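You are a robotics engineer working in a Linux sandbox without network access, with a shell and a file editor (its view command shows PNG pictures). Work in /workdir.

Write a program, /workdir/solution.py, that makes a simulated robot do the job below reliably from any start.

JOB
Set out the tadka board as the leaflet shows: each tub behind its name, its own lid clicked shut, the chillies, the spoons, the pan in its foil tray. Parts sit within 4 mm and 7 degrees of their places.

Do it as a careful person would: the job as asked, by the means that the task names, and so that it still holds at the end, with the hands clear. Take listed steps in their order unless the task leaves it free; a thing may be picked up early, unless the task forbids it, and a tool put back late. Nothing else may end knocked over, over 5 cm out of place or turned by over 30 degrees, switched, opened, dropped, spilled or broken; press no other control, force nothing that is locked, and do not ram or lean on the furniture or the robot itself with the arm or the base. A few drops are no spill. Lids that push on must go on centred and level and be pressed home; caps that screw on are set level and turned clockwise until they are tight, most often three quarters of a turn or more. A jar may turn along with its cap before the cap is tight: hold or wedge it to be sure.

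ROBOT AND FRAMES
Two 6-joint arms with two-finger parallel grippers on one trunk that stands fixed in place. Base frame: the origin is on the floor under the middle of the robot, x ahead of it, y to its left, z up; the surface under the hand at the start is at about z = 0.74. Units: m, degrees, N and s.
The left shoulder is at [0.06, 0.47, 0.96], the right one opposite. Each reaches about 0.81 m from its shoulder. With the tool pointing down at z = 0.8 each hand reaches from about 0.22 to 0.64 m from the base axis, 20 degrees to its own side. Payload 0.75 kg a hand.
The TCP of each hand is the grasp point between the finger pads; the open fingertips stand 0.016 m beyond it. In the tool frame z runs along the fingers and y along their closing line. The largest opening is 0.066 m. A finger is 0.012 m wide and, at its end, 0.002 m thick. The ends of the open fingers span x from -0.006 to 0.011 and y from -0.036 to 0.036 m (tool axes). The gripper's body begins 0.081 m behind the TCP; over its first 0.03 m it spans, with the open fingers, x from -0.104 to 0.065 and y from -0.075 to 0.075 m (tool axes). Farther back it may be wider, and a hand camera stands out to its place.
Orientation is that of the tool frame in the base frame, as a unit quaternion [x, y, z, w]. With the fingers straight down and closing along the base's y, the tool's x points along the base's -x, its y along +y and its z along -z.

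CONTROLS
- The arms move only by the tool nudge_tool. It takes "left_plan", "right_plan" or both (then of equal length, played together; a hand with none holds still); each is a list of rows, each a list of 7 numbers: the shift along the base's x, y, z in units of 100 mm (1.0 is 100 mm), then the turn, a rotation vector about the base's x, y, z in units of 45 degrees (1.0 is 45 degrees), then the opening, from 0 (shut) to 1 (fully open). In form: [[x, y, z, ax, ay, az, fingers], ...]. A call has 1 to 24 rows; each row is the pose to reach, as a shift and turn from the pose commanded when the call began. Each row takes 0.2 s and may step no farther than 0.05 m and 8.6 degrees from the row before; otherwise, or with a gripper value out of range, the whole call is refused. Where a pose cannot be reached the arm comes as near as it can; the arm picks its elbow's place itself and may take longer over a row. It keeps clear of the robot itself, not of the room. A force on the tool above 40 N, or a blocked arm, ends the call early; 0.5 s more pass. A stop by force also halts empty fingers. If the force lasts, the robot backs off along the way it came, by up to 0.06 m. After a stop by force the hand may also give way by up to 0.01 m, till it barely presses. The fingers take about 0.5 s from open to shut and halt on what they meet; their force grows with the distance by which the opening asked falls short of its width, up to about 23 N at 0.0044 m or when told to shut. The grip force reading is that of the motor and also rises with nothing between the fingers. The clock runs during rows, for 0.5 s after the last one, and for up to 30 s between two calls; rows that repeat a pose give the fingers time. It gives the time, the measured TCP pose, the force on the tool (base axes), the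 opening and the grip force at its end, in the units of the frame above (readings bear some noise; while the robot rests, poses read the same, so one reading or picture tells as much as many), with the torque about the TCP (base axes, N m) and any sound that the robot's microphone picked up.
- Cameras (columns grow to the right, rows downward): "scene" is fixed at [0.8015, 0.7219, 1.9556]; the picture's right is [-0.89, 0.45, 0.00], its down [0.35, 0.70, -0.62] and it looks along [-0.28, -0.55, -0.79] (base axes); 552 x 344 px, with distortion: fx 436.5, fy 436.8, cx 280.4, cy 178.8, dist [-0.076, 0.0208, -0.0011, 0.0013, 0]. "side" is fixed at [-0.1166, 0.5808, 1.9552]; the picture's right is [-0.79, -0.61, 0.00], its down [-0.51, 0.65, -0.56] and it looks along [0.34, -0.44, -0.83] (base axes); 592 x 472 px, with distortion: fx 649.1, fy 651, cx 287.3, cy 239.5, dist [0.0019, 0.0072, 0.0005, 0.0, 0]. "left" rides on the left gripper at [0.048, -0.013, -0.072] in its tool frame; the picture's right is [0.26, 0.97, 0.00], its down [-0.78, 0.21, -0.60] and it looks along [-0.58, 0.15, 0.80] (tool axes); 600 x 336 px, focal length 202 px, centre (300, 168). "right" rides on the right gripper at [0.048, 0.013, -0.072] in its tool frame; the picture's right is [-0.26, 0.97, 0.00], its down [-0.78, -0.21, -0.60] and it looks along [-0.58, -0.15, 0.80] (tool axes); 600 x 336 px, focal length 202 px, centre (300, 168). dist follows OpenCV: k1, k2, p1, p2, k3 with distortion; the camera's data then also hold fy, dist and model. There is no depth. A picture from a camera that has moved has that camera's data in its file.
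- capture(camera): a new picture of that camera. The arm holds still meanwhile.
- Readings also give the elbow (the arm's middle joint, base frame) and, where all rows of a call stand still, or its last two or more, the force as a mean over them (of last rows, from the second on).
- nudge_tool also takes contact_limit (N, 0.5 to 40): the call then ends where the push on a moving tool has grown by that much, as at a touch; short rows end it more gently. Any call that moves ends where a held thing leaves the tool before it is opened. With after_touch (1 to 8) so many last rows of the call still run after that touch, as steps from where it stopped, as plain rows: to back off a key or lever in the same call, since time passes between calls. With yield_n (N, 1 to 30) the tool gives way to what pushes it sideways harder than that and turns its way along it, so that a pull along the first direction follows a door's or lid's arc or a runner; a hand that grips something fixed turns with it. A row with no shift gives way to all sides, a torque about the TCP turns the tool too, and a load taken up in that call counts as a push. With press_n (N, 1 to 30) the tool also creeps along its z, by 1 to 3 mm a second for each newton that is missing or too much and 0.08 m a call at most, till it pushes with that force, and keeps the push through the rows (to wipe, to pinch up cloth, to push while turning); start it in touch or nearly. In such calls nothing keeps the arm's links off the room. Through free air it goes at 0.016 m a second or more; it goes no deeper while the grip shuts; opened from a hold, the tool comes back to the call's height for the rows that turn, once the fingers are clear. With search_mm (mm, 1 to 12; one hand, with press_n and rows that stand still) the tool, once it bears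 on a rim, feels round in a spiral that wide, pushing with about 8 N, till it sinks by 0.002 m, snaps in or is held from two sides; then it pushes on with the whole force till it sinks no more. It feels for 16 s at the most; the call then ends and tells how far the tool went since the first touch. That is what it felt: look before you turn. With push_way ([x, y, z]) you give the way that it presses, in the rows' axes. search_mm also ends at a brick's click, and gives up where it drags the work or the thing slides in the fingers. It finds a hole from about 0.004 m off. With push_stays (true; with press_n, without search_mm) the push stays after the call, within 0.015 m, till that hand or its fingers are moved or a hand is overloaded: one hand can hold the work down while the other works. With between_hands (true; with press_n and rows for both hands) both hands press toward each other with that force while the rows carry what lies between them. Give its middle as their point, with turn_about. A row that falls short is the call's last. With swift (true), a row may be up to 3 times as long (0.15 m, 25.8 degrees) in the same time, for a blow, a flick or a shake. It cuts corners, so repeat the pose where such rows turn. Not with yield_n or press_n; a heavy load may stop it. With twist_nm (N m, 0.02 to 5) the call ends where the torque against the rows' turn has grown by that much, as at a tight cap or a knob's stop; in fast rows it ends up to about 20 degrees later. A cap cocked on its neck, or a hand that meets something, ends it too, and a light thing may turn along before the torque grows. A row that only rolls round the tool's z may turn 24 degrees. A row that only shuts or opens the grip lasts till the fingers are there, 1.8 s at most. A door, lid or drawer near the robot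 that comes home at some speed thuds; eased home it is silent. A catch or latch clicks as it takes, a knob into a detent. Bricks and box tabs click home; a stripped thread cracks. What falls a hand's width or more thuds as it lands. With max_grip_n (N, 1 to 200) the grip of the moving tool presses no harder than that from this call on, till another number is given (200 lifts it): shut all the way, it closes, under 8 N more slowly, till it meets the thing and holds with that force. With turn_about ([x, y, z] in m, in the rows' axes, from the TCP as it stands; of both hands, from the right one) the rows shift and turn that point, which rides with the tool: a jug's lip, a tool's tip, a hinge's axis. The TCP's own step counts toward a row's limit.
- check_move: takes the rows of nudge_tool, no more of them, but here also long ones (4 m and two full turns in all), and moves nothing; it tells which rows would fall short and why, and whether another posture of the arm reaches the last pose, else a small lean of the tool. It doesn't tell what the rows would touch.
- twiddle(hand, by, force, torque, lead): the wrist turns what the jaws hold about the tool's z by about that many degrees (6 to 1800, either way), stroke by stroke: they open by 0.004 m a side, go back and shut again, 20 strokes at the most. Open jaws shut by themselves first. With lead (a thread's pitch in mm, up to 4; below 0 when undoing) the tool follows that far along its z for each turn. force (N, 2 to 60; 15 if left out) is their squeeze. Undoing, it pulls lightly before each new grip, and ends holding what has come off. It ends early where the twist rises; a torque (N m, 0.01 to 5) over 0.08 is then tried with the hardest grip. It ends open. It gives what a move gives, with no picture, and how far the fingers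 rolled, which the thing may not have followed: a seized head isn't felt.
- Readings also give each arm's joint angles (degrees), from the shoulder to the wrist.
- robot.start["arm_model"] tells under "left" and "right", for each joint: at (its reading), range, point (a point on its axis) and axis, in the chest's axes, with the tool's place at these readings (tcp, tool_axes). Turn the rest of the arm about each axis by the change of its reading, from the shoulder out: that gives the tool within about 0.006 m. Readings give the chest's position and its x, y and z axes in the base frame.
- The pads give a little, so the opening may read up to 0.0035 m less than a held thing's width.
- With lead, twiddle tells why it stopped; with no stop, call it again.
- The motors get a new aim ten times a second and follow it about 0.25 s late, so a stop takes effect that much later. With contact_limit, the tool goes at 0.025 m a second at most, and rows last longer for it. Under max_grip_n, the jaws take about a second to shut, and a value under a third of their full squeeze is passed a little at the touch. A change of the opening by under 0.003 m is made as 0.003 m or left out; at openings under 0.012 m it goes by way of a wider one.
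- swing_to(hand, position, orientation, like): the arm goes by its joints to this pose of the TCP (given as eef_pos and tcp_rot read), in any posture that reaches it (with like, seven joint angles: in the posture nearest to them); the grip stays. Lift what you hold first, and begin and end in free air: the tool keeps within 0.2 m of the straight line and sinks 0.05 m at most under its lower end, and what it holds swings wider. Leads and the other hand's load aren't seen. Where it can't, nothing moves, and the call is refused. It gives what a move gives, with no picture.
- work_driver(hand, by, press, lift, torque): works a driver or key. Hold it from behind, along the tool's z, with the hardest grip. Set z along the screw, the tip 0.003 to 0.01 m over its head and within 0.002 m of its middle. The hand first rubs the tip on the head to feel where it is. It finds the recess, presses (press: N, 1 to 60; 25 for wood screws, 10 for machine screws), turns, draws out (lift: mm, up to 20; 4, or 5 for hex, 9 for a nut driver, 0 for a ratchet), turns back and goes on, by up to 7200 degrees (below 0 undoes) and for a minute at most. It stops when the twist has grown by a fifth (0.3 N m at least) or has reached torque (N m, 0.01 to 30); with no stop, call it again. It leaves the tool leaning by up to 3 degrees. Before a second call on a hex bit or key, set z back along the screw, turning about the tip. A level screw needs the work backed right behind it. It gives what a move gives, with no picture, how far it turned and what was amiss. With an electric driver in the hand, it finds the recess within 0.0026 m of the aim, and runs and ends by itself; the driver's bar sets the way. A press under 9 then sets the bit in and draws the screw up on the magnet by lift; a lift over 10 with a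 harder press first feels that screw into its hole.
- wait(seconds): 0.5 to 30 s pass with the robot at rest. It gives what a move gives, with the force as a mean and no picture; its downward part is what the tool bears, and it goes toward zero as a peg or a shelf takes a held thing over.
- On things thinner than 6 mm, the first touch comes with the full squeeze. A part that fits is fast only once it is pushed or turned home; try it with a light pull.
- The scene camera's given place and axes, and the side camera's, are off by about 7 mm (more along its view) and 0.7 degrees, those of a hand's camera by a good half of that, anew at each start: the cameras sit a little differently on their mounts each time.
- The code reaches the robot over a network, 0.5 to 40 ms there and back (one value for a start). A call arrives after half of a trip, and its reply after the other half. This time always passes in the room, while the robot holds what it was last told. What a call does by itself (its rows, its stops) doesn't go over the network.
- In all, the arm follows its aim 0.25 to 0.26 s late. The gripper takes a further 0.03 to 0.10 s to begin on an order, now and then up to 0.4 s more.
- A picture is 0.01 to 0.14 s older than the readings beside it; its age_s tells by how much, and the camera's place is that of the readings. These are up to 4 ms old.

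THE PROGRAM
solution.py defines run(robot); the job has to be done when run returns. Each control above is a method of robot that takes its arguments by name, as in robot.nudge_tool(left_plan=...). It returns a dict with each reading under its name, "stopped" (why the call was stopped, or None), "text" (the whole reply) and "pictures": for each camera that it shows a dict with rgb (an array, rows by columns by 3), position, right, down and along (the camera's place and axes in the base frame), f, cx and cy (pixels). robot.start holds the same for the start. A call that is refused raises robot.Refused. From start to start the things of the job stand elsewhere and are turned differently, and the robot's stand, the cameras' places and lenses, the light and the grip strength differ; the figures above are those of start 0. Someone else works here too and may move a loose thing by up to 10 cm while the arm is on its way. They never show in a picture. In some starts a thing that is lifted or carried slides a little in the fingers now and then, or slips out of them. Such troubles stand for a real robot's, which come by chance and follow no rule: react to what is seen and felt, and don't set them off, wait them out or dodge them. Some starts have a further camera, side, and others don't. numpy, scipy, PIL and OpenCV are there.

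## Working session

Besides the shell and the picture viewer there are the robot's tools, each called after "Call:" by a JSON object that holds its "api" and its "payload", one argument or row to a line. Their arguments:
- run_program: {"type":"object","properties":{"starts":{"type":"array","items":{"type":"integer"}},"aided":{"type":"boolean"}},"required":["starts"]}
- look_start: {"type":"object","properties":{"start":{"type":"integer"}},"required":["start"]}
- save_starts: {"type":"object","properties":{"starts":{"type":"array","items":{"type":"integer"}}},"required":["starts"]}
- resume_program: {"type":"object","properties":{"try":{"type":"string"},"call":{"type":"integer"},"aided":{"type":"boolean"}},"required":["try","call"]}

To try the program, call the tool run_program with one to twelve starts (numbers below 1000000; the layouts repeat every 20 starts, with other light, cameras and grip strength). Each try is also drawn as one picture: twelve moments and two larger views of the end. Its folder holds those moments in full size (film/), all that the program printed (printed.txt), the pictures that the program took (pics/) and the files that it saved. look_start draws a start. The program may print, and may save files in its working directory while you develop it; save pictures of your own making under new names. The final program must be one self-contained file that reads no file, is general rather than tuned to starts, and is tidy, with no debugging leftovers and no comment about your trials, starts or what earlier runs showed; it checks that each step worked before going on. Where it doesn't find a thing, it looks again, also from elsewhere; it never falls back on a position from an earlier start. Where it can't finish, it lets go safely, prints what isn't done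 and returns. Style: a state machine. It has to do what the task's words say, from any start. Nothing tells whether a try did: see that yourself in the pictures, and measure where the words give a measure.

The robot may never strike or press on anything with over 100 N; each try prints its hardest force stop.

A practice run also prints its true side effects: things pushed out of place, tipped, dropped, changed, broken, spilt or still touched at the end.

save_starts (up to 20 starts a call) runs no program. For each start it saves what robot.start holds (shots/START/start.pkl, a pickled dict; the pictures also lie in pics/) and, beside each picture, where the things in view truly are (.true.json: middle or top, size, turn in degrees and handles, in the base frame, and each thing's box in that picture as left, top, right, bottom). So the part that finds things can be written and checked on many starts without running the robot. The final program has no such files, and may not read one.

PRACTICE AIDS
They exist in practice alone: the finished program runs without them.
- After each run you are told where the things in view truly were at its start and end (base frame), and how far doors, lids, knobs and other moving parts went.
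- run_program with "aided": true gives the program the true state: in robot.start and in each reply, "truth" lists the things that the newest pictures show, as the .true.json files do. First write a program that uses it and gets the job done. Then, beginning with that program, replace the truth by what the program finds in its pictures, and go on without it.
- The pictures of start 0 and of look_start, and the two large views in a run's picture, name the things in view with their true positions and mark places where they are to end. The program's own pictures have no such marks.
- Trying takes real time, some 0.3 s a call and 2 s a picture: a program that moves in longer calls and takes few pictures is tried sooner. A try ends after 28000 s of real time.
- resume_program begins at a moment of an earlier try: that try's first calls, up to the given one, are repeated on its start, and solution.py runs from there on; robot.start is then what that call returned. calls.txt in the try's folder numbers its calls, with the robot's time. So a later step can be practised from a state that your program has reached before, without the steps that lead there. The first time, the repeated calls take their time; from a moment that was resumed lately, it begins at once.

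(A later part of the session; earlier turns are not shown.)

```bash
cd /workdir && cat src/20_vision.py src/25_board.py
```

```text
# ----------------------------------------------------------------------------------------------
# Seeing: the known outline of a thing is fitted to the edges in the hand cameras' pictures.
# ----------------------------------------------------------------------------------------------
@dataclass(frozen=True)
class Paint:
    """The mix of colour channels that rises into a thing, its hues, its saturations and a clear step."""
    channel: tuple = (0.0, 0.6, 0.4)
    hue: tuple = (-180, 180)
    saturation: tuple = (0.0, 1.0)
    contrast: float = 0.12


PLAIN = Paint()
PALE = Paint(saturation=(0.0, 0.2), contrast=0.04)
PAINTS = {"yellow": Paint((0.0, 0.7, -0.7), (37, 60), (0.45, 1.0)),
          "green": Paint((-0.7, 0.7, 0.0), (85, 185), (0.18, 1.0)),
          "red": Paint((0.7, -0.7, 0.0), (-20, 13), (0.4, 1.0)),
          "blue": Paint((-0.7, 0.0, 0.7), (200, 265), (0.2, 1.0)),
          "black": Paint((-0.3, -0.4, -0.3), saturation=(0.0, 0.22)),
          "white": Paint((0.0, 0.4, 0.6), saturation=(0.0, 0.14)),
          "maroon": Paint((0.2, -0.6, -0.2), (-30, 12), (0.15, 0.8))}
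RISES, FALLS, EITHER = 1.0, -1.0, 0.0


class Outline:
    """Sample points of edges, each with its direction, its inner side and how the channel steps there."""

    def __init__(self, paint=PLAIN, rows=None):
        self.paint = paint
        self.rows = np.zeros((0, 10)) if rows is None else rows

    points = property(lambda self: self.rows[:, 0:3])
    along = property(lambda self: self.rows[:, 3:6])
    inward = property(lambda self: self.rows[:, 6:9])
    step = property(lambda self: self.rows[:, 9])

    def __len__(self):
        return len(self.rows)

    def __getitem__(self, selection):
        return Outline(self.paint, self.rows[selection])

    def thinned(self, count):
        return self[np.unique(np.linspace(0, len(self) - 1, min(count, len(self))).astype(int))]

    def add(self, points, along, inward, step=EITHER):
        columns = [np.broadcast_to(column, np.shape(points)) for column in (points, along, inward)]
        self.rows = np.vstack([self.rows, np.column_stack([*columns, np.full(len(points), step)])])
        return self

    def line(self, start, end, inward, count, step=EITHER):
        start, end = np.array(start, float), np.array(end, float)
        shares = 0.04 + 0.92 * (np.arange(count)[:, None] + 0.5) / count
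        return self.add(start + shares * (end - start), unit(end - start), inward, step)

    def rectangle(self, x0, x1, y0, y1, z, spacing, step=EITHER):
        across, deep = max(2, round((x1 - x0) / spacing)), max(2, round((y1 - y0) / spacing))
        self.line((x0, y0, z), (x1, y0, z), (0, 1, 0), across, step)
        self.line((x0, y1, z), (x1, y1, z), (0, -1, 0), across, step)
        self.line((x0, y0, z), (x0, y1, z), (1, 0, 0), deep, step)
        return self.line((x1, y0, z), (x1, y1, z), (-1, 0, 0), deep, step)

    def arc(self, centre, radius, count, step=EITHER, middle=0.0, span=2 * math.pi):
        outward = bearings(middle + span * ((np.arange(count) + 0.5) / count - 0.5))
        return self.add(np.array(centre) + radius * outward, np.cross(UP, outward), -outward, step)

    def silhouette(self, clouds, eye, spacing, step=EITHER):
        """Adds the contour, as seen from the eye, of a body made of these convex clouds of points."""
        sight = unit(np.vstack(clouds).mean(0) - eye)
        sideways = unit(np.cross(sight, (0.48, 0.6, 0.64)))
        axes = np.array([sideways, np.cross(sight, sideways), sight]).T

        def flatten(points):
            local = (points - eye) @ axes
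            return local[:, :2] / np.maximum(local[:, 2:], 0.01)

        rings = [cloud[cv2.convexHull(flatten(cloud).astype(np.float32), returnPoints=False)[:, 0]]
                 for cloud in clouds]
        for ring in rings:
            sides = np.roll(ring, -1, 0) - ring
            lengths = np.linalg.norm(np.cross(sides, unit(ring - eye)), axis=1) + 1e-9
            ends = np.cumsum(lengths)
            marks = np.arange(0.5 * spacing, ends[-1], spacing)
            side = np.searchsorted(ends, marks)
            points = ring[side] + sides[side] * (1 - (ends[side] - marks) / lengths[side])[:, None]
            keep = np.ones(len(points), bool)
            for other in (flatten(other) for other in rings if other is not ring):
                edges, offsets = np.roll(other, -1, 0) - other, flatten(points)[:, None] - other
                keep &= (edges[:, 0] * offsets[..., 1] - edges[:, 1] * offsets[..., 0]).min(1) < 0
            self.add(points[keep], unit(sides[side][keep]), unit(ring.mean(0) - points[keep]), step)
        return self

    def placed(self, matrix):
        turn = matrix[:3, :3].T
        return Outline(self.paint, np.column_stack([apply(matrix, self.points), self.along @ turn,
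                                                    self.inward @ turn, self.step]))


class Solid:
    """A box or an upright cylinder that stands on the origin of its pose."""

    def __init__(self, place, size, round_=False):
        self.place, self.size, self.round = place, size, round_
        self.half = np.array(size, float) / 2
        self.local = shifted(inverse(place), [0, 0, -self.half[2]])

    def placed(self, matrix):
        return Solid(matrix @ self.place, self.size, self.round)

    def distance(self, points):
        """How far each point lies outside (below 0: inside)."""
        p = np.abs(apply(self.local, points))
        if self.round:
            gaps = np.stack([np.hypot(p[..., 0], p[..., 1]) - self.half[0], p[..., 2] - self.half[2]], -1)
        else:
            gaps = p - self.half
        return np.linalg.norm(np.maximum(gaps, 0), axis=-1) + np.minimum(gaps.max(-1), 0)

    def hides(self, eye, points, margin):
        """Which points lie behind the solid, grown by margin, as seen from the eye."""
        origin, half = apply(self.local, eye), self.half + margin
        rays = apply(self.local, points) - origin + 1e-9
        low, high = (-half - origin) / rays, (half - origin) / rays
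        enter, leave = np.minimum(low, high), np.maximum(low, high)
        if self.round:
            square = (rays[:, :2] ** 2).sum(1)
            closest = -(rays[:, :2] @ origin[:2]) / square
            chord = closest ** 2 - (origin[:2] @ origin[:2] - half[0] ** 2) / square
            chord = np.sign(chord) * np.sqrt(np.abs(chord))
            enter[:, :2], leave[:, :2] = (closest - chord)[:, None], (closest + chord)[:, None]
        enter, leave = enter.max(1), leave.min(1)
        return (enter < leave) & (enter < 1) & (leave > 0)


class View:
    """A picture with the camera's pose. Its colour cast is taken from the dark grey fingers."""

    def __init__(self, picture, camera):
        self.rgb = picture["rgb"].astype(np.float32)
        self.smooth = cv2.GaussianBlur(self.rgb, (0, 0), 0.7)
        colours = self.smooth[::3, ::3].reshape(-1, 3) + 4
        dark = colours[np.argsort(colours.max(1))[:len(colours) // 5]]
        grey = np.median(dark / dark.mean(1, keepdims=True), 0)
        self.hsv = cv2.cvtColor((self.smooth + 4) / grey, cv2.COLOR_RGB2HSV)
        self.focal = float(picture["f"])
        self.centre = np.array([picture["cx"], picture["cy"]], float) - 0.5
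        self.free = np.zeros(self.rgb.shape[:2], np.uint8)
        self.free[2:-2, 2:-2] = 1
        self.camera = camera

    @property
    def eye(self):
        return self.camera[:3, 3]

    def project(self, points):
        local = (np.asarray(points) - self.eye) @ self.camera[:3, :3]
        depth = np.maximum(local[..., 2:], 0.002)
        return np.clip(local[..., :2] / depth * self.focal + self.centre, -8000, 8000)

    @staticmethod
    def sample(image, pixels, how=cv2.INTER_LINEAR, border=cv2.BORDER_REPLICATE):
        flat = pixels.reshape(-1, 2).astype(np.float32)
        grid = np.vstack([flat, np.zeros((256 - len(flat) % 256, 2), np.float32)]).reshape(-1, 256, 2)
        values = cv2.remap(image, grid, None, how, borderMode=border).reshape(-1, *image.shape[2:])
        return values[:len(flat)].reshape(pixels.shape[:-1] + image.shape[2:])

    def shows(self, pixels):
        return self.sample(self.free, pixels, cv2.INTER_NEAREST, cv2.BORDER_CONSTANT) > 0

    def cover(self, points, margin=3):
        """Leaves out the part of the picture that the hull of these points takes up."""
        hull = cv2.convexHull(np.rint(self.project(points)).astype(np.int32))
        cv2.fillConvexPoly(self.free, hull, 0)
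        cv2.polylines(self.free, [hull], True, 0, 2 * margin + 1)

    def painted(self, paint, pixels=None):
        """Which pixels have the paint's colour."""
        hsv = self.hsv if pixels is None else self.sample(self.hsv, pixels, cv2.INTER_NEAREST)
        hue, saturation = (hsv[..., 0] - paint.hue[0]) % 360, hsv[..., 1]
        return ((hue <= paint.hue[1] - paint.hue[0]) & (saturation >= paint.saturation[0])
                & (saturation <= paint.saturation[1]))

    def slopes(self, paint, blur):
        """The steps of the paint's channel to the right and downward, softened for a coarse search."""
        level = cv2.GaussianBlur(np.log(self.rgb + 14) @ np.float32(paint.channel), (0, 0), blur)
        size = 2 * round(1.5 * blur) + 1
        near = cv2.dilate(self.painted(paint).astype(np.uint8), np.ones((size, size), np.uint8)) & self.free
        down, right = np.gradient(level)
        return np.dstack([right, down]) * (near * np.float32(2.5 * blur / paint.contrast))[..., None]

    def normals(self, outline):
        """Where the edge points appear, and the direction across each edge toward its inside."""
        pixels = self.project(outline.points)
        along = unit(self.project(outline.points + 1e-4 * outline.along) - pixels)
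        across = np.c_[along[:, 1], -along[:, 0]]
        inward = self.project(outline.points + 1e-4 * outline.inward) - pixels
        return pixels, across * np.where((across * inward).sum(1) < 0, -1, 1)[:, None]

    def sees(self, points, solids=(), margin=1.5 * MM):
        keep = self.shows(self.project(points)) & ((points - self.eye) @ self.camera[:3, 2] > 0.02)
        for solid in solids:
            keep &= ~solid.hides(self.eye, points, margin)
        return keep


def agreement(slopes, across, step):
    """From 0 to 1, how well coarse slopes answer edges with these normals and steps."""
    rise = slopes[..., 0] * across[..., 0] + slopes[..., 1] * across[..., 1]
    skew = slopes[..., 0] * across[..., 1] - slopes[..., 1] * across[..., 0]
    rise = np.maximum(np.where(step == EITHER, np.abs(rise), rise * np.float32(step)) - np.abs(skew), 0)
    return rise / (rise + 1)


def peaks_of(scores, count):
    """The flat indices of the highest local maxima of a grid of scores."""
    peaks = np.flatnonzero(scores >= cv2.dilate(scores, np.ones((5, 5), np.uint8)))
    return peaks[np.argsort(-scores.ravel()[peaks])[:count]]


def best_shifts(view, outline, reach, count):
    """The shifts of the outline's image, up to reach pixels, that lay it best on edges."""
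    outline = outline.thinned(160)
    pixels, across = view.normals(outline)
    stride = 1 if reach <= 10 else 2
    steps = np.arange(-(reach // stride), reach // stride + 1) * stride
    shifts = np.stack(np.meshgrid(steps, steps), -1)
    slopes = view.sample(view.slopes(outline.paint, 1.3), shifts[:, :, None] + pixels,
                         cv2.INTER_NEAREST, cv2.BORDER_CONSTANT)
    scores = agreement(slopes, across, outline.step).sum(-1) * (1 - 0.1 * (shifts ** 2).sum(-1) / reach ** 2)
    return shifts.reshape(-1, 2)[peaks_of(scores, count)]


def find_edges(view, outline, reach):
    """For each edge point, how far across its edge the picture's edge lies (nan if there is none)."""
    pixels, across = view.normals(outline)
    steps = np.arange(-math.ceil(reach) - 2, math.ceil(reach) + 2.1, 0.5)
    places = pixels[:, None] + steps[:, None] * across[:, None]
    colours = view.sample(view.smooth, places)
    rises, levels = colours[:, 2:] - colours[:, :-2], 0.5 * (colours[:, 2:] + colours[:, :-2]) + 14
    response = (rises / levels) @ outline.paint.channel * view.shows(places[:, 1:-1])
    signs = np.where(outline.step[:, None] == EITHER, np.sign(response), outline.step[:, None])
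    response, steps = response * signs, steps[1:-1]
    here = response[:, 2:-2]
    score = np.tanh(0.6 * here / outline.paint.contrast) * np.exp(-0.5 * (steps[2:-2] / (0.7 * reach)) ** 2)
    score *= (here >= response[:, 3:-1]) & (here > response[:, 1:-3]) & (here > 0.3 * outline.paint.contrast)

    # The edge's exact place is taken from the plain slope: the relative one leans to the darker side.
    rows, best = np.arange(len(outline)), score.argmax(1) + 2
    weights = signs[rows, best, None] * outline.paint.channel / levels[rows, best]
    window = np.einsum("nkc,nc->nk", rises[rows[:, None], best[:, None] + np.arange(-2, 3)], weights)
    top = window[:, 1:4].argmax(1) + 1
    before, here, after = (window[rows, top + k] for k in (-1, 0, 1))
    offset = np.clip(0.25 * (before - after) / np.minimum(before - 2 * here + after, -1e-6), -0.4, 0.4)
    return np.where(score.max(1) > 0, steps[best + top - 2] + offset, np.nan), across


def edge_jacobian(view, points, across, centre):
    """How a twist about the centre moves the points' images along the given directions."""
    local = (points - view.eye) @ view.camera[:3, :3]
    slant = -(across * local[:, :2]).sum(1) / local[:, 2]
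    gradient = (np.c_[across, slant] * view.focal / local[:, 2:]) @ view.camera[:3, :3].T
    return np.c_[np.cross(points - centre, gradient), gradient]


@dataclass
class Fit:
    """A fitted pose, how many edge points were in sight and matched, and the spread of its twist."""
    place: np.ndarray
    centre: np.ndarray
    seen: int = 0
    matched: int = 0
    painted: float = 0.0
    covariance: np.ndarray = field(default_factory=lambda: np.eye(6))

    @property
    def share(self):
        return self.matched / max(1, self.seen)

    @property
    def merit(self):
        return self.matched * self.share


def spread(turn, shift):
    """A covariance of a twist from its standard deviations."""
    return np.diag(np.r_[np.broadcast_to(turn, 3), np.broadcast_to(shift, 3)] ** 2 + 1e-14)


def fit_outline(views, shape, guess, prior, centre=None, search=0, solids=(), tries=1):
    """Fits a thing's pose; shape(eye) is its outline in its own frame. Searches in the first view."""
    centre = guess[:3, 3] if centre is None else centre
    information = np.linalg.inv(prior)

    def in_sight(view, place):
        outline = shape(apply(inverse(place), view.eye)).placed(place)
        return outline[view.sees(outline.points, solids)]

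    def refine(twist, reaches):
        for reach in reaches:
            offsets, jacobians, colours = [], [], []
            for view in views:
                outline = in_sight(view, twisted(guess, twist, centre))
                offset, across = find_edges(view, outline, reach)
                offsets.append(offset)
                jacobians.append(edge_jacobian(view, outline.points, across, centre + twist[3:]))
                colours.append(view.painted(outline.paint, view.project(outline.points) + 2.5 * across))
            offsets = np.concatenate(offsets)
            seen, found = len(offsets), np.isfinite(offsets)
            if seen < 8:
                return Fit(guess, centre)
            offsets, jacobian = offsets[found], np.vstack(jacobians)[found]
            step, scale = np.zeros(6), max(0.4, reach / 4)
            for _ in range(4):
                weighted = jacobian.T / (1 + ((offsets - jacobian @ step) / scale) ** 2) / (4 * scale ** 2)
                normal = weighted @ jacobian + information
                step = np.linalg.solve(normal, weighted @ offsets - information @ twist)
            twist = twist + step
        leeway = np.maximum(0.9, 0.7 * MM * np.linalg.norm(jacobian[:, 3:], axis=1))
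        matched = int((np.abs(offsets - jacobian @ step) < leeway).sum())
        return Fit(twisted(guess, twist, centre), centre + twist[3:], seen, matched,
                   np.concatenate(colours).mean(), np.linalg.inv(normal))

    outline = in_sight(views[0], guess)
    if search == 0 or len(outline) < 8:
        return refine(np.zeros(6), (4, 3, 2.5, 2))
    points = np.repeat(outline.thinned(20).points, 2, 0)
    directions = np.tile(np.eye(2), (len(points) // 2, 1))
    jacobian = edge_jacobian(views[0], points, directions, centre)
    gain = np.linalg.solve(jacobian.T @ jacobian / 25 + information, jacobian.T @ directions / 25)
    reaches = (7, 5, 4, 3, 2, 2) if search > 12 else (4, 3, 2.5, 2, 2)
    fits = [refine(gain @ shift, reaches) for shift in best_shifts(views[0], outline, search, tries)]
    return max(fits, key=lambda fit: fit.merit)


def sweep(view, slopes, outline, origins, yaws):
    """The summed agreement of the outline set at each origin and yaw, and how much of it is in sight."""
    axes = view.camera[:3, :3]
    cos, sin = (np.float32(f(yaws))[:, None] for f in (np.cos, np.sin))

    def turned(vectors):
        parts = (vectors * (1, 1, 0), np.cross(UP, vectors), vectors * UP)
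        level, quarter, upright = (np.float32(part @ axes).T[:, None] for part in parts)
        return level * cos + quarter * sin + upright

    x, y, z = turned(outline.points) + np.float32((origins - view.eye) @ axes).T[:, :, None]
    z = np.maximum(z, 0.002)
    x, y = x / z, y / z
    (ax, ay, az), (ix, iy, iz) = turned(outline.along), turned(outline.inward)
    across = np.stack([ay - y * az, x * az - ax], -1)
    side = np.sign(across[..., 0] * (ix - x * iz) + across[..., 1] * (iy - y * iz))
    across *= (side / (np.hypot(across[..., 0], across[..., 1]) + 1e-6))[..., None]
    pixels = np.clip(np.stack([x, y], -1) * view.focal + np.float32(view.centre), -8000, 8000)
    found = view.sample(slopes, pixels, cv2.INTER_NEAREST, cv2.BORDER_CONSTANT)
    return agreement(found, across, outline.step).mean(1), view.shows(pixels).mean(1)


# ----------------------------------------------------------------------------------------------
# The board. Its frame lies in the middle of its top face, x to its right and y to its back.
# ----------------------------------------------------------------------------------------------
TABLE = 0.74
MAT_TOP = 0.749
BOARD_SIZE = (0.29, 0.26, 0.026)
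BOARD_TOP = TABLE + BOARD_SIZE[2]
WELLS = {"yellow": (0.038, 0.092), "green": (0.110, 0.092), "red": (0.038, 0.012),
         "black": (0.110, 0.012), "white": (0.038, -0.068), "blue": (0.110, -0.068)}
WELL_RADIUS = 0.0224
RECESS, RECESS_RADIUS = (-0.073, -0.060), 0.063
GROOVES, GROOVE_Y = (-0.113, -0.073, -0.033), 0.052
TRAY_TOP = 0.0062
SLOTS, SLOT_Y = (-0.1191, -0.0711, -0.0311), 0.114
RAIL_TOP = 0.036
RAIL = Solid(pose([-0.0731, 0.1139, 0]), (0.1244, 0.0219, RAIL_TOP))


def make_board_outline():
    outline = Outline().rectangle(-0.145, 0.145, -0.13, 0.13, 0, 7 * MM)
    for x, y in WELLS.values():
        outline.arc((x, y, 0), WELL_RADIUS, 30, FALLS)
        outline.rectangle(x - 0.0282, x + 0.0282, y - 0.04, y - 0.0267, 0, 4.5 * MM, RISES)
    outline.arc((*RECESS, 0), RECESS_RADIUS, 60, FALLS)
    outline.rectangle(-0.1354, -0.0108, 0.011, 0.093, TRAY_TOP, 6 * MM, RISES)
    for x in GROOVES:
        outline.rectangle(x - 0.013, x + 0.0128, GROOVE_Y - 0.0352, GROOVE_Y + 0.0352, TRAY_TOP, 6 * MM, FALLS)
    outline.rectangle(-0.1353, -0.0109, 0.103, 0.1248, RAIL_TOP, 4 * MM)
    for x in SLOTS:
        outline.rectangle(x - 0.0073, x + 0.0073, SLOT_Y - 0.0019, SLOT_Y + 0.0019, RAIL_TOP, 2.4 * MM, FALLS)
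    return outline


BOARD_OUTLINE = make_board_outline()


def board_shape(eye):
    return BOARD_OUTLINE[~RAIL.hides(eye, BOARD_OUTLINE.points, -0.3 * MM)]
```

```bash
cd /workdir && cat src/26_things.py src/27_gripper.py src/40_find.py; cat dev/build.py dev/harness.py exp/common.py exp/survey1.py dev/recal.py dev/f5.py
```

```text
# ----------------------------------------------------------------------------------------------
# The things. Each has its frame in the middle of its foot, with z up as it stands in its place.
# ----------------------------------------------------------------------------------------------
def rings(*profile, count=48):
    """The cloud of a round body, from pairs of radius and height in mm."""
    around = bearings(np.arange(count) * 2 * math.pi / count)
    return np.vstack([(radius * around + height * UP) * MM for radius, height in profile])


def block(xs, ys, zs):
    """The corners of a box, from its bounds in mm."""
    return np.array(list(itertools.product(xs, ys, zs))) * MM


def box_round(cloud, round_=False):
    low, high = cloud.min(0), cloud.max(0)
    return Solid(pose((low + high) / 2 * (1, 1, 0) + low * UP), high - low, round_)


@dataclass
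class Rest:
    """A way to lie: the pose over a point of the support, the yaws to try, and the likely supports."""
    attitude: np.ndarray
    yaws: int
    heights: tuple = (MAT_TOP, TABLE, BOARD_TOP)
    period: float = 2 * math.pi
    hidden: float = -1.0


class Thing:
    """clouds: its convex pieces; typical_eye: whence its outline is typical; grain: the search's step."""
    paint = PLAIN
    step = EITHER
    spacing = 3 * MM
    symmetric = False
    clouds = ()
    rests = (Rest(np.eye(4), 1),)
    typical_eye = np.array([0.13, 0.0, 0.2])
    grain = 4 * MM
    wobble = 0.0
    likenesses = (np.eye(4),)
    least_share = 0.5

    def __init__(self, name):
        self.name = name
        self.place = None
        self.body = [box_round(cloud, len(cloud) > 90 and cloud[:, 2].min() == 0) for cloud in self.clouds]
        low, high = np.vstack(self.clouds).min(0), np.vstack(self.clouds).max(0)
        self.middle, self.reach = (low + high) / 2, norm(high - low) / 2

    def shape(self, eye):
        return Outline(self.paint).silhouette(self.clouds, eye, self.spacing, self.step)

    def accepts(self, fit):
        return fit.matched > self.least_share * (fit.seen + 10) and fit.painted > 0.35

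    def solids(self):
        return [] if self.place is None else [solid.placed(self.place) for solid in self.body]


class Board(Thing):
    clouds = (block((-145, 145), (-130, 130), (-26, 0)), block((-135.4, -10.8), (11, 93), (0, 6.2)),
              block((-135.3, -10.9), (103, 124.8), (0, 36)))
    rests = (Rest(np.eye(4), 60, (BOARD_TOP,)),)
    typical_eye = UP
    grain = 10 * MM

    def shape(self, eye):
        return board_shape(eye)


class Mat(Thing):
    clouds = (block((-160, 160), (-125, 125), (0, 9)),)
    rests = (Rest(np.eye(4), 120, (TABLE,), math.pi),)
    typical_eye = UP

    def shape(self, eye):
        return Outline(PALE).rectangle(-0.16, 0.16, -0.125, 0.125, 9 * MM, 8 * MM)


class Holder(Thing):
    clouds = (block((-75, 75), (-13, 13), (0, 36)),)
    rests = (Rest(np.eye(4), 60, (MAT_TOP, TABLE), math.pi),)
    typical_eye = UP

    def shape(self, eye):
        outline = Outline(PALE).rectangle(-0.075, 0.075, -0.013, 0.013, 36 * MM, self.spacing)
        foot = Outline().rectangle(-0.075, 0.075, -0.013, 0.013, 0, self.spacing)
        facing = ((foot.points - eye) * foot.inward).sum(1) > 0.01
        return outline.add(foot.points[facing], foot.along[facing], foot.inward[facing])


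class Tub(Thing):
    """Its label faces -y. `doubt` tells by how much the label's bearing may be off."""
    step = RISES
    symmetric = True
    least_share = 0.42
    clouds = (rings((18.6, 0), (20.1, 0.7), (20.75, 2.3), (20.75, 47.7)),)

    def __init__(self, name, colour):
        super().__init__(name)
        self.colour, self.paint, self.doubt = colour, PAINTS[colour], math.pi

    def read_label(self, place, views, solids):
        """The place turned about its axis so that the label lies as seen, and the doubt left."""
        half, clear = {"white": (51, 0.3), "black": (57, 1.2)}.get(self.colour, (57, 0.6))
        outward = bearings(np.arange(360) * DEG - math.pi / 2)
        heights = np.array([11, 14.5, 37, 40.5, 20, 22, 24, 26, 28, 30, 32]) * MM
        wall = apply(place, 20.75 * MM * outward[:, None] + heights[:, None] * UP)
        votes = np.zeros(360)
        for view in views:
            sight = view.eye - wall[:, 7]
            facing = (unit(sight) * (outward @ place[:3, :3].T)).sum(1)
            seen = view.sees(wall.reshape(-1, 3), solids, 0.0).reshape(360, -1)
            levels = np.log(view.sample(view.rgb, view.project(wall)) + 14) @ self.paint.channel
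            bare = np.where(seen[:, :4], levels[:, :4], -np.inf).reshape(360, 2, 2).max(2)
            bare = np.where(np.isfinite(bare), bare, np.inf).min(1)
            usable = (facing > 0.3) & seen[:, 5:-1].all(1) & np.isfinite(bare)
            marks = np.clip((bare - np.where(seen[:, 4:], levels[:, 4:], 9).min(1)) / clear, 0, 1) * usable
            marks = grey_closing(marks, 13, mode="wrap")
            votes += (marks - 0.5) * usable * facing * (0.1 / norm(sight[0])) ** 2
        scores = uniform_filter1d(votes, 2 * half + 1, mode="wrap") * (2 * half + 1)
        near = np.flatnonzero(scores > scores.max() - 0.15) * DEG
        offsets = wrap(near - scores.argmax() * DEG)
        turn = scores.argmax() * DEG + (offsets.max() + offsets.min()) / 2
        doubt = max(np.ptp(offsets) / 2, 0 if scores.max() > 0.5 else 30 * DEG)
        return place @ pose(rotation=rot_z(turn)), doubt


class Lid(Thing):
    step = RISES
    symmetric = True
    spacing = 2.5 * MM
    clouds = (rings((23.7, 0), (23.7, 11.6), (23.3, 12.4), (22.5, 12.8)),)

    def __init__(self, name, colour):
        super().__init__(name)
        self.paint = PAINTS[colour]


def pod(*stations):
    """A cloud of oval rings across x, from their x, y, half width and half height in mm."""
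    angles = np.arange(16) * math.pi / 8
    return np.vstack([np.c_[np.full(16, x), y + wide * np.cos(angles), 6 + high * np.sin(angles)]
                      for x, y, wide, high in stations]) * MM


class Chilli(Thing):
    paint = PAINTS["maroon"]
    step = RISES
    spacing = 2.2 * MM
    rests = (Rest(np.eye(4), 24),)
    typical_eye = UP
    clouds = (pod((-29.5, 3.4, 1.8, 1.7), (-28, 3.1, 5, 3.8), (-19, 1.1, 7.3, 4.8)),
              pod((-21, 1.2, 6.7, 4.5), (-12, 0.2, 9.6, 5.2), (-6, -0.5, 8.1, 5.2), (-1, -0.7, 5.8, 5)),
              pod((-3, -0.7, 5.8, 5), (8, -0.2, 8, 5), (18, 0.9, 5.3, 4.1), (30, 2.8, 0.9, 0.4)))


class Spoon(Thing):
    """Its hollow faces -y."""
    spacing = 2.2 * MM
    typical_eye = np.array([0.0, -1.0, 0.1])
    grain = 4 * MM
    wobble = 1.5 * DEG
    likenesses = (np.eye(4), pose(rotation=rot_z(math.pi)))

    def __init__(self, name, length, radius, depth):
        self.bowl = pose((0, -0.7 * MM, (length - radius) * MM), rot_x(-math.pi / 2))
        self.radius = radius * MM
        cap = rings(*[(radius * math.cos(a), depth * math.sin(a)) for a in np.arange(5) * 21 * DEG], count=24)
        handle = [block((-half, half), (-1, 1), (z,)) for half, z in ((5.8, 0), (6, 33), (4.2, length - 2 * radius + 1))]
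        self.clouds = (np.vstack(handle), apply(self.bowl, cap))
        rise = math.atan2(depth - 1.7, length - radius)
        face_up = pose((0, 0, 1 * MM), rot_x(rise - math.pi / 2)) 
        face_down = pose((0, 0, 1.7 * MM), rot_z(math.pi) @ rot_x(math.pi / 2))
        lying = [Rest(shifted(attitude, [0, -self.bowl[2, 3], 0]), 48) for attitude in (face_up, face_down)]
        self.rests = (Rest(pose((0, 0, 4 * MM)), 8, (MAT_TOP,), hidden=36 * MM), *lying)
        super().__init__(name)

    def shape(self, eye):
        outline = Outline(Paint(contrast=0.08)).arc((0, 0, 0), self.radius, round(5 * self.radius / self.spacing) * int(eye[1] < 0), FALLS).placed(self.bowl)
        return outline.silhouette(self.clouds, eye, self.spacing)


class Foil(Thing):
    symmetric = True
    clouds = (rings((60.5, 0), (60.5, 27)),)

    def shape(self, eye):
        outline = Outline(PALE).arc((0, 0, 27.5 * MM), 60.6 * MM, 96)
        toward = math.atan2(eye[1], eye[0])
        outline.arc((0, 0, 1.5 * MM), 59.6 * MM, 30, middle=toward + math.pi, span=2.4)
        if math.hypot(eye[0], eye[1]) > 0.08:
            outline.arc((0, 0, 0), 59.6 * MM, 16, middle=toward, span=1.3)
        return outline


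class Pan(Thing):
    rests = (Rest(np.eye(4), 36),)
    typical_eye = UP
    grain = 6 * MM
    clouds = (rings((47, 0), (53, 8), (53, 37)),
              np.vstack([block((70, 146), (-8.2, 8.2), (31, 43)), block((70, 146), (-10.2, 10.2), (33, 41))]))

    def shape(self, eye):
        rim = Outline().arc((0, 0, 36.7 * MM), 50.4 * MM, 90, FALLS)
        return rim.silhouette(self.clouds[1:], eye, self.spacing, FALLS)


# ----------------------------------------------------------------------------------------------
# The gripper, in the tool's frame. A finger's points are given for the shut finger on the +y side.
# ----------------------------------------------------------------------------------------------
FULL_OPENING = 0.066
FINGERTIP = np.array([0.0042, 0.0, 0.0155])
FINGER_EDGES = np.array([[14.7, 14.4, -14], [8.9, 0.1, 16.3], [-0.4, -0.65, 14.3], [-18.05, 4.2, -35]]) * MM
KNUCKLE = [[17.8, 4, -30], [17.8, 22, -30]]
FINGER_PIECES = [np.array(piece) * MM for piece in (
    [[8.9, -0.8, 16.3], [8.9, 0.7, 16.3], [-0.4, -0.7, 14.3], [-0.4, 0.7, 14.3], *KNUCKLE,
     *itertools.product((-25.7, 21.2), (6.2, 24), (-55,))],
    [[19.2 + 9.3 * math.cos(a), y, -49.8 + 9.3 * math.sin(a)]
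     for a in np.arange(12) * math.pi / 6 for y in (4.7, 25)] + KNUCKLE,
    list(itertools.product((-20, 21.2), (6.2, 24.3), (-53, -77))))]


def on_fingers(points, width):
    """The points as they lie on either finger at this opening."""
    return [(points + [0, width / 2, 0]) * [1, side, 1] for side in (1, -1)]


def finger_outline(width):
    outline = Outline(Paint(contrast=0.25))
    for side, (outer, front, back, inner) in zip((1, -1), on_fingers(FINGER_EDGES, width)):
        outline.line(outer, front, (-1, 0, 0), 25, FALLS)
        outline.line(front, back, (0, side, -1), 6, FALLS)
        outline.line(back, inner, (1, side, 0), 30, FALLS)
    return outline


def cover_fingers(view, tool, width):
    for piece in FINGER_PIECES:
        for points in on_fingers(piece, width):
            view.cover(apply(tool, points))


def fit_fingers(pictures, mount):
    """Fits the open fingers to what stays dark in all the pictures. Gives that view and the fit."""
    brightest = np.max([picture["rgb"].max(2) for picture in pictures], 0)
    backlit = np.maximum(brightest, 1.6 * np.percentile(brightest, 25) + 10)
    view, outline = View({**pictures[0], "rgb": np.dstack([backlit] * 3)}, mount), finger_outline(FULL_OPENING)
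    fits = [fit_outline([view], lambda eye: outline, pose(mount[:3, 2] * depth * MM), spread(1 * DEG, 6 * MM),
                        view.eye, search=40, tries=2) for depth in (-14, -5, 5, 14)]
    return view, max(fits, key=lambda fit: fit.merit)


# ----------------------------------------------------------------------------------------------
# Finding a thing anywhere on the table.
# ----------------------------------------------------------------------------------------------
TABLE_AREA = np.array([[0.18, -0.62], [0.82, 0.62]])
SIGHT = 0.45


def area_round(point, reach):
    return np.clip([point[:2] - reach, point[:2] + reach], *TABLE_AREA)


def clearance(points, solids):
    return np.min([solid.distance(points) for solid in solids] + [np.ones(points.shape[:-1])], 0)


def likely_places(thing, views, solids, rest, height, area, count):
    """The poses, lying in this way, at which the thing's outline best agrees with the views."""
    xs, ys = (np.arange(low, high + thing.grain, thing.grain) for low, high in area.T)
    grid = np.stack(np.meshgrid(xs, ys, [height], indexing="ij"), -1).reshape(-1, 3)
    vacant = clearance(grid + UP * apply(rest.attitude, thing.middle)[2], solids) > 0
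    yaws = np.arange(rest.yaws) * rest.period / rest.yaws
    outline = thing.shape(thing.typical_eye).placed(rest.attitude)
    outline = outline[outline.points[:, 2] >= rest.hidden].thinned(30 + round(200 * thing.reach))
    few = outline.thinned(7)
    total, weight = np.zeros((2, len(grid), len(yaws)), np.float32)
    for view in views:
        slopes = view.slopes(outline.paint, 0.5 * thing.grain / MM)
        offsets = view.eye - grid
        distances = np.linalg.norm(offsets, axis=1)
        ahead = vacant & (-offsets @ view.camera[:3, 2] > 0.4 * distances) & (distances < SIGHT + thing.reach)
        cells, turns = np.nonzero(ahead[:, None] & (total > 0.15 * (weight - 0.6)))
        for first in range(0, len(cells), 8000):
            cell, turn = cells[first:first + 8000], turns[first:first + 8000]
            facing = np.arctan2(offsets[cell, 1], offsets[cell, 0]) if rest.yaws == 1 else yaws[turn]
            agreed, seen = sweep(view, slopes, few, grid[cell], facing)
            hopeful = agreed > 0.17 * seen
            agreed[hopeful], seen[hopeful] = sweep(view, slopes, outline, grid[cell[hopeful]], facing[hopeful])
            nearness = np.minimum(1, (0.25 + thing.reach) / distances[cell]) ** 2
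            total[cell, turn] += agreed * nearness
            weight[cell, turn] += seen * nearness
    scores = (total - 0.2 * weight) / (weight.max(1, keepdims=True) + 1)
    best = peaks_of(scores.max(1).reshape(len(xs), -1), count)
    return [pose(grid[cell], rot_z(yaws[scores[cell].argmax()])) @ rest.attitude
            for cell in best if scores[cell].max() > 0]


def views_of(thing, place, views, solids, count):
    """The views that show most of the thing from nearest."""
    points = apply(place, thing.shape(thing.typical_eye).thinned(24).points)
    worth = [view.sees(points, solids).mean() / norm(view.eye - points.mean(0)) for view in views]
    return [views[k] for k in np.argsort(worth)[::-1][:count] if worth[k] > 0.3 / (SIGHT + thing.reach)]


def fit_thing(thing, guess, views, solids, shift=4 * MM, search=0):
    """Fits a thing that rests about as guessed."""
    views = views_of(thing, guess, views, solids, 5)
    if not views:
        return Fit(guess, guess[:3, 3])
    turn = [thing.wobble, thing.wobble, 0 if thing.symmetric else 8 * DEG]
    return fit_outline(views, thing.shape, guess, spread(turn, [shift, shift, 1.5 * MM]),
                       apply(guess, thing.middle), search, solids, tries=2)


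def find(thing, views, solids, area, debug=None):
    """The fit of the thing if the views show it in this area, else None."""
    for rest in thing.rests:
        for height in rest.heights:
            fits = []
            for guess in likely_places(thing, views, solids, rest, height, area, 6):
                hiding = solids + [Solid(pose(guess[:3, 3]), (0.03, 0.03, rest.hidden))] * (rest.hidden > 0)
                fits += [fit_thing(thing, guess @ turn, views, hiding) for turn in thing.likenesses]
            fits.sort(key=lambda fit: -fit.matched / (fit.seen + 60) * min(1, 2 * fit.painted))
            if debug is not None: debug.append(fits)
            if fits and thing.accepts(fits[0]):
                return fits[0]
    return None
"""build.py [experiment.py]: joins src/*.py into dev/lib.py; solution.py = lib (+ harness + experiment)"""
import sys,glob
lib=''.join(open(f).read() for f in sorted(glob.glob('/workdir/src/*.py')))
open('/workdir/dev/lib.py','w').write(lib)
if len(sys.argv)>1:
    extra='' if sys.argv[1]=='final' else '\n'+open('/workdir/dev/harness.py').read()+'\n'+open(sys.argv[1]).read()
    open('/workdir/solution.py','w').write(lib+extra)
import pickle, time, numpy as np
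class Rec:
    """logs calls and replies; pictures are stored by the runner itself"""
    def __init__(s,robot):
        s._r=robot; s.start=robot.start; s.Refused=robot.Refused; s.log=[('start',{},s.strip(robot.start))]
    def strip(s,r):
        r=dict(r); r['pictures']={k:{a:b for a,b in v.items() if a!='rgb'} for k,v in r.get('pictures',{}).items()}; return r
    def __getattr__(s,n):
        f=getattr(s._r,n)
        def call(**k):
            r=f(**k); s.log.append((n,k,s.strip(r))); return r
        return call
    def dump(s): pickle.dump(s.log,open('log.pkl','wb'))
def T(x,y,z,az,l): return pose([x,y,z],tool_rotation(az*DEG,l*DEG))
class Lab:
    def __init__(s,robot):
        np.set_printoptions(precision=1,suppress=True,linewidth=170)
        s.robot=Rec(robot); s.cal=Calibration(robot.start); s.arms={h:Arm(s.robot,h,s.cal) for h in SIDES}; s.rec=[]
        s.truth={t['name']:t for t in robot.start['truth']}; b=s.truth['tadka board']
        s.cal.set_board(pose([*b['centre'][:2],BOARD_TOP],rot_z(b['yaw']*DEG))); s.fingers={h:0 for h in SIDES}
    def see(s,a,tag='',board=True):
        cal=s.cal; v=a.picture(); s.rec.append((tag,a.hand,a.q.copy(),a.width))
        if a.width>.06 and s.fingers[a.hand]<3:
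            o=finger_outline(a.width); fit=fit_outline([v],lambda e:o,a.tool,cal.doubt(a.hand,a.q,True)*2+spread(.3*DEG,2*MM),centre=v.eye,search=36,tries=4)
            if fit.share>.7: cal.learn(a.hand,a.q,a.tool,fit,True); s.fingers[a.hand]+=1; v.camera=cal.camera(a.hand,a.q)
        cover_fingers(v,a.tool,a.width)
        if board:
            fit=fit_outline([v],board_shape,cal.board,cal.doubt(a.hand,a.q)*2+spread(1*DEG,4*MM),centre=v.eye,search=30,tries=3)
            if fit.share>.6 and fit.seen>200: cal.learn(a.hand,a.q,cal.board,fit); v.camera=cal.camera(a.hand,a.q)
        return v
    def calibrate(s):
        bx,by=s.cal.board[:2,3]
        for h,o,sg in(('right','left',1),('left','right',-1)):
            a=s.arms[h]; s.arms[o].move(shifted(s.arms[o].tool,[0,0,.03]),T(0.30,0.38*sg,1.05,-20*sg,0))
            for x,y,z,az,l in((-.08,-.06,.96,0,10),(-.02,-.04,.9,50,25),(-.08,-.08,.88,90,10),(-.04,-.1,.87,-10,30)):
                a.move(T(min(bx,.5)+x,by+y*sg,z,az*sg,l)); s.see(a,'board')
    def over(s,a,p,az,l,d):
        R=tool_rotation(az*DEG,l*DEG); t=pose(np.array(p)-R[:,2]*d,R); q=joints_for(a.hand,t)
        return t if q[2]>25*DEG and q[1]<66*DEG else None
    def done(s):
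        pickle.dump((s.rec,s.cal.state,s.cal.covariance,s.cal.mounts),open('rec.pkl','wb')); s.robot.dump()
def T(x,y,z,az,l): return pose([x,y,z],tool_rotation(az*DEG,l*DEG))
class Lab:
    def __init__(s,robot):
        np.set_printoptions(precision=1,suppress=True,linewidth=170)
        s.robot=Rec(robot); s.cal=Calibration(robot.start); s.arms={h:Arm(s.robot,h,s.cal) for h in SIDES}; s.rec=[]
        s.truth={t['name']:t for t in robot.start['truth']}; b=s.truth['tadka board']
        s.cal.set_board(pose([*b['centre'][:2],BOARD_TOP],rot_z(b['yaw']*DEG))); s.fingers={h:0 for h in SIDES}
    def see(s,a,tag='',board=True):
        cal=s.cal; v=a.picture(); s.rec.append((tag,a.hand,a.q.copy(),a.width))
        if a.width>.06 and s.fingers[a.hand]<3:
            o=finger_outline(a.width); fit=fit_outline(v,lambda e:o,a.tool,cal.doubt(a.hand,a.q,True)*2+spread(.3*DEG,2*MM),centre=v.eye,search=36,tries=4,threshold=.08)
            if fit.share>.7: cal.learn(a.hand,a.q,a.tool,fit,True); s.fingers[a.hand]+=1; v.camera=cal.camera(a.hand,a.q)
        cover_fingers(v,a.tool,a.width)
        if board:
            fit=fit_outline(v,board_shape,cal.board,cal.doubt(a.hand,a.q)*2+spread(1*DEG,4*MM),centre=v.eye,search=30,tries=3)
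            if fit.share>.6 and fit.seen>200: cal.learn(a.hand,a.q,cal.board,fit); v.camera=cal.camera(a.hand,a.q)
        return v
    def calibrate(s):
        bx,by=s.cal.board[:2,3]
        for h,o,sg in(('right','left',1),('left','right',-1)):
            a=s.arms[h]; s.arms[o].move(shifted(s.arms[o].tool,[0,0,.03]),T(0.30,0.38*sg,1.05,-20*sg,0))
            for x,y,z,az,l in((-.08,-.06,.96,0,10),(-.02,-.04,.9,50,25),(-.08,-.08,.88,90,10),(-.04,-.1,.87,-10,30)):
                a.move(T(min(bx,.5)+x,by+y*sg,z,az*sg,l)); s.see(a,'board')
    def over(s,a,p,az,l,d):
        R=tool_rotation(az*DEG,l*DEG); t=pose(np.array(p)-R[:,2]*d,R); q=joints_for(a.hand,t)
        return t if q[2]>25*DEG and q[1]<66*DEG else None
    def done(s):
        pickle.dump((s.rec,s.cal.state,s.cal.covariance,s.cal.mounts),open('rec.pkl','wb')); s.robot.dump()
def run(robot):
    L=Lab(robot)
    try:
        bx,by=L.cal.board[:2,3]; dx=np.clip(bx-.47,-.03,.08)
        S=[(0.36,-0.10,1.00,20,10),(0.42,-0.08,0.94,80,15),(0.40,-0.14,0.93,-20,30),(0.46,-0.10,0.93,45,25),(0.30,-0.32,0.97,0,5),(0.40,-0.32,0.96,0,15),(0.52,-0.32,0.96,0,20),(0.48,-0.42,0.96,80,15),(0.48,-0.26,0.96,-70,15),(0.53,-0.30,0.96,140,5)]
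        for h,o in(('right','left'),('left','right')):
            a=L.arms[h]; sg=-SIDES[h]; L.arms[o].move(shifted(L.arms[o].tool,[0,0,.03]),T(0.30,0.40*sg,1.05,-20*sg,0))
            for x,y,z,az,l in S:
                t=T(x+dx,y*sg+by,z,az*sg,l)
                while slack(a.joints(t))<8*DEG: t=shifted(t,.01*unit((shoulder(h)-t[:3,3])*[1,1,0]))
                if not a.can_follow(steps_along(h,[a.tool,t],.03)): print('skip',h,x,y); continue
                a.move(t,stride=.04); L.see(a,'survey')
    finally: L.done()
from util import *
def recal(run,fing=True):
    rec,cal0=load_cal(run); L=pickle.load(open(f'/workdir/runs/{run}/log.pkl','rb')); cal=Calibration(L[0][2]); s=int(run.split('start')[1])%20; C=list(captures(run))
    cal.loosen_board(0,board_truth(shot_truth(s))); FM={}
    for h in SIDES:
        R=[(r,c) for r,c in zip(rec,C) if r[1]==h and r[3]>.06][:6]; v,f=fit_fingers([c[2] for r,c in R],cal.mounts[h]); FM[h]=twist_between(cal.mounts[h],inverse(f.place)@cal.mounts[h])
        cal.learn(h,R[0][0][2],v,f,True)
    for r,c in zip(rec,C):
        h,q,w=r[1:4]; v=View(c[2],cal.camera(h,q)); cover_fingers(v,cal.tool(h,q),w)
        g=cal.board; D=cal.doubt(h,q) if len(cal.sightings)>2 else spread(3*DEG,10*MM)
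        fit=fit_outline([v],board_shape,g,D*2+spread(1*DEG,4*MM),centre=v.eye,search=30,tries=3)
        if fit.share>.7 and fit.seen>200: cal.learn(h,q,v,fit)
    chi=[]
    for h,q,mo,cam,I in cal.sightings:
        m=twist_between(cal.camera(h,q),(cal.tool(h,q) if mo else cal.board)@cam); chi.append(round(m@I@m))
    d=twist_between(board_truth(shot_truth(s)),cal.board); print(run,chi,(d[3:5]/MM).round(1))
    pickle.dump((rec,cal.state,cal.covariance,cal.mounts),open(f'/workdir/runs/{run}/rec.pkl','wb'))
    if not fing: return
    cal.sightings=cal.sightings[2:]; last=cal.sightings.pop(); h,q=last[:2]; cal.sightings.append(last)
    class F: place=np.eye(4); centre=np.zeros(3); covariance=np.eye(6)*100
    class W: eye=np.zeros(3); camera=last[3]
    cal.learn(h,q,W,F)
    return {h:(cal.errors(h)[2]-FM[h])/np.r_[[DEG]*3,[MM]*3] for h in SIDES}
if __name__=='__main__':
    R=[recal(os.path.basename(r)) for r in sorted(glob.glob('/workdir/runs/010_*'))+['009_start20']]
    for h in SIDES: a=np.array([r[h] for r in R]); print(h,'board-only minus fingers: mean',a.mean(0),'sd',a.std(0))
from util import *
runs=[os.path.basename(r) for r in sorted(glob.glob('/workdir/runs/010_*'))]; which=sys.argv[1:]
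for run in runs:
    s=int(run.split('start')[1])%20; V=views(run); tr=shot_truth(s); rec,cal=load_cal(run); B=Board('b'); B.place=cal.board
    known=[B]; out=[]; found={}
    names=['black tadka pan','foil drip tray']+[n+' tub' for n in COL]+[c+' lid' for c in COL.values()]+['whole chilli']*3+['large ghee spoon','medium cumin spoon','small hing spoon']
    for n in names:
        th=make(n); right='tub' in n or 'lid' in n; D=[]; t0=time.time()
        f=find(th,V[:10] if right else V[10:],sum((k.solids() for k in known),[]),np.array([[.2,-.62],[.82,0]] if right else [[.2,0],[.82,.62]]),D); dt=time.time()-t0
        G=[truth_pose(t) for t in tr if t['name']==n]
        if f: th.place=f.place; known.append(th); found[n]=th
        fs=D[-1] if f else max(D,key=lambda d:d[0].share if d else 0)
        if not fs: out.append(n[:3]+' none'); continue
        b=fs[0]; e=min([(norm(apply(g,th.middle)-apply(b.place,th.middle))/MM,norm(twist_between(g,b.place)[:3])/DEG) for g in G],default=(0,0))
        r=[x for d in D for x in d if x.painted>.35 and norm(apply(x.place,th.middle)-apply(b.place,th.middle))>.015 and 'chil' not in n]
        bad=not f or e[0]>14 or (e[1]>10 and not th.symmetric)
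        if bad or b.share<.6 or max([x.share for x in r],default=0)>b.share-.15 or any(w in n for w in which): out.append(f"{'!!' if bad else ''}{n[:3]}{n[-3:]} {dt:.0f}s s{b.share:.2f}/{max([x.share for x in r],default=0):.2f} p{b.painted:.1f} e{e[0]:.0f},{0 if th.symmetric else e[1]:.0f}")
    S=sum((k.solids() for k in known),[])
    sp=[k.place[:3,3] for k in known if isinstance(k,Spoon) and tilt_of(k.place)<.3]
    for th,vs,c,r in ((Holder('h'),V[10:],np.mean(sp,0),.035),(Mat('l'),V[10:],np.mean([apply(k.place,k.middle) for k in known if isinstance(k,(Foil,Pan,Chilli))]+[np.mean(sp,0)],0),.05),(Mat('r'),V[:10],np.mean([k.place[:3,3] for k in known if isinstance(k,(Tub,Lid))],0),.05)):
        D=[]; t0=time.time(); f=find(th,vs,S if th.name!='h' else B.solids(),area_round(c,r),D); fs=D[0]
        out.append(f"{th.name} {time.time()-t0:.0f}s "+' '.join(f"{((x.place[:2,3]-c[:2])/MM).round().astype(int)}{yaw_of(x.place)/DEG:.0f} s{x.share:.2f}" for x in fs[:2]))
    print(run[9:],' | '.join(out),flush=True)
```

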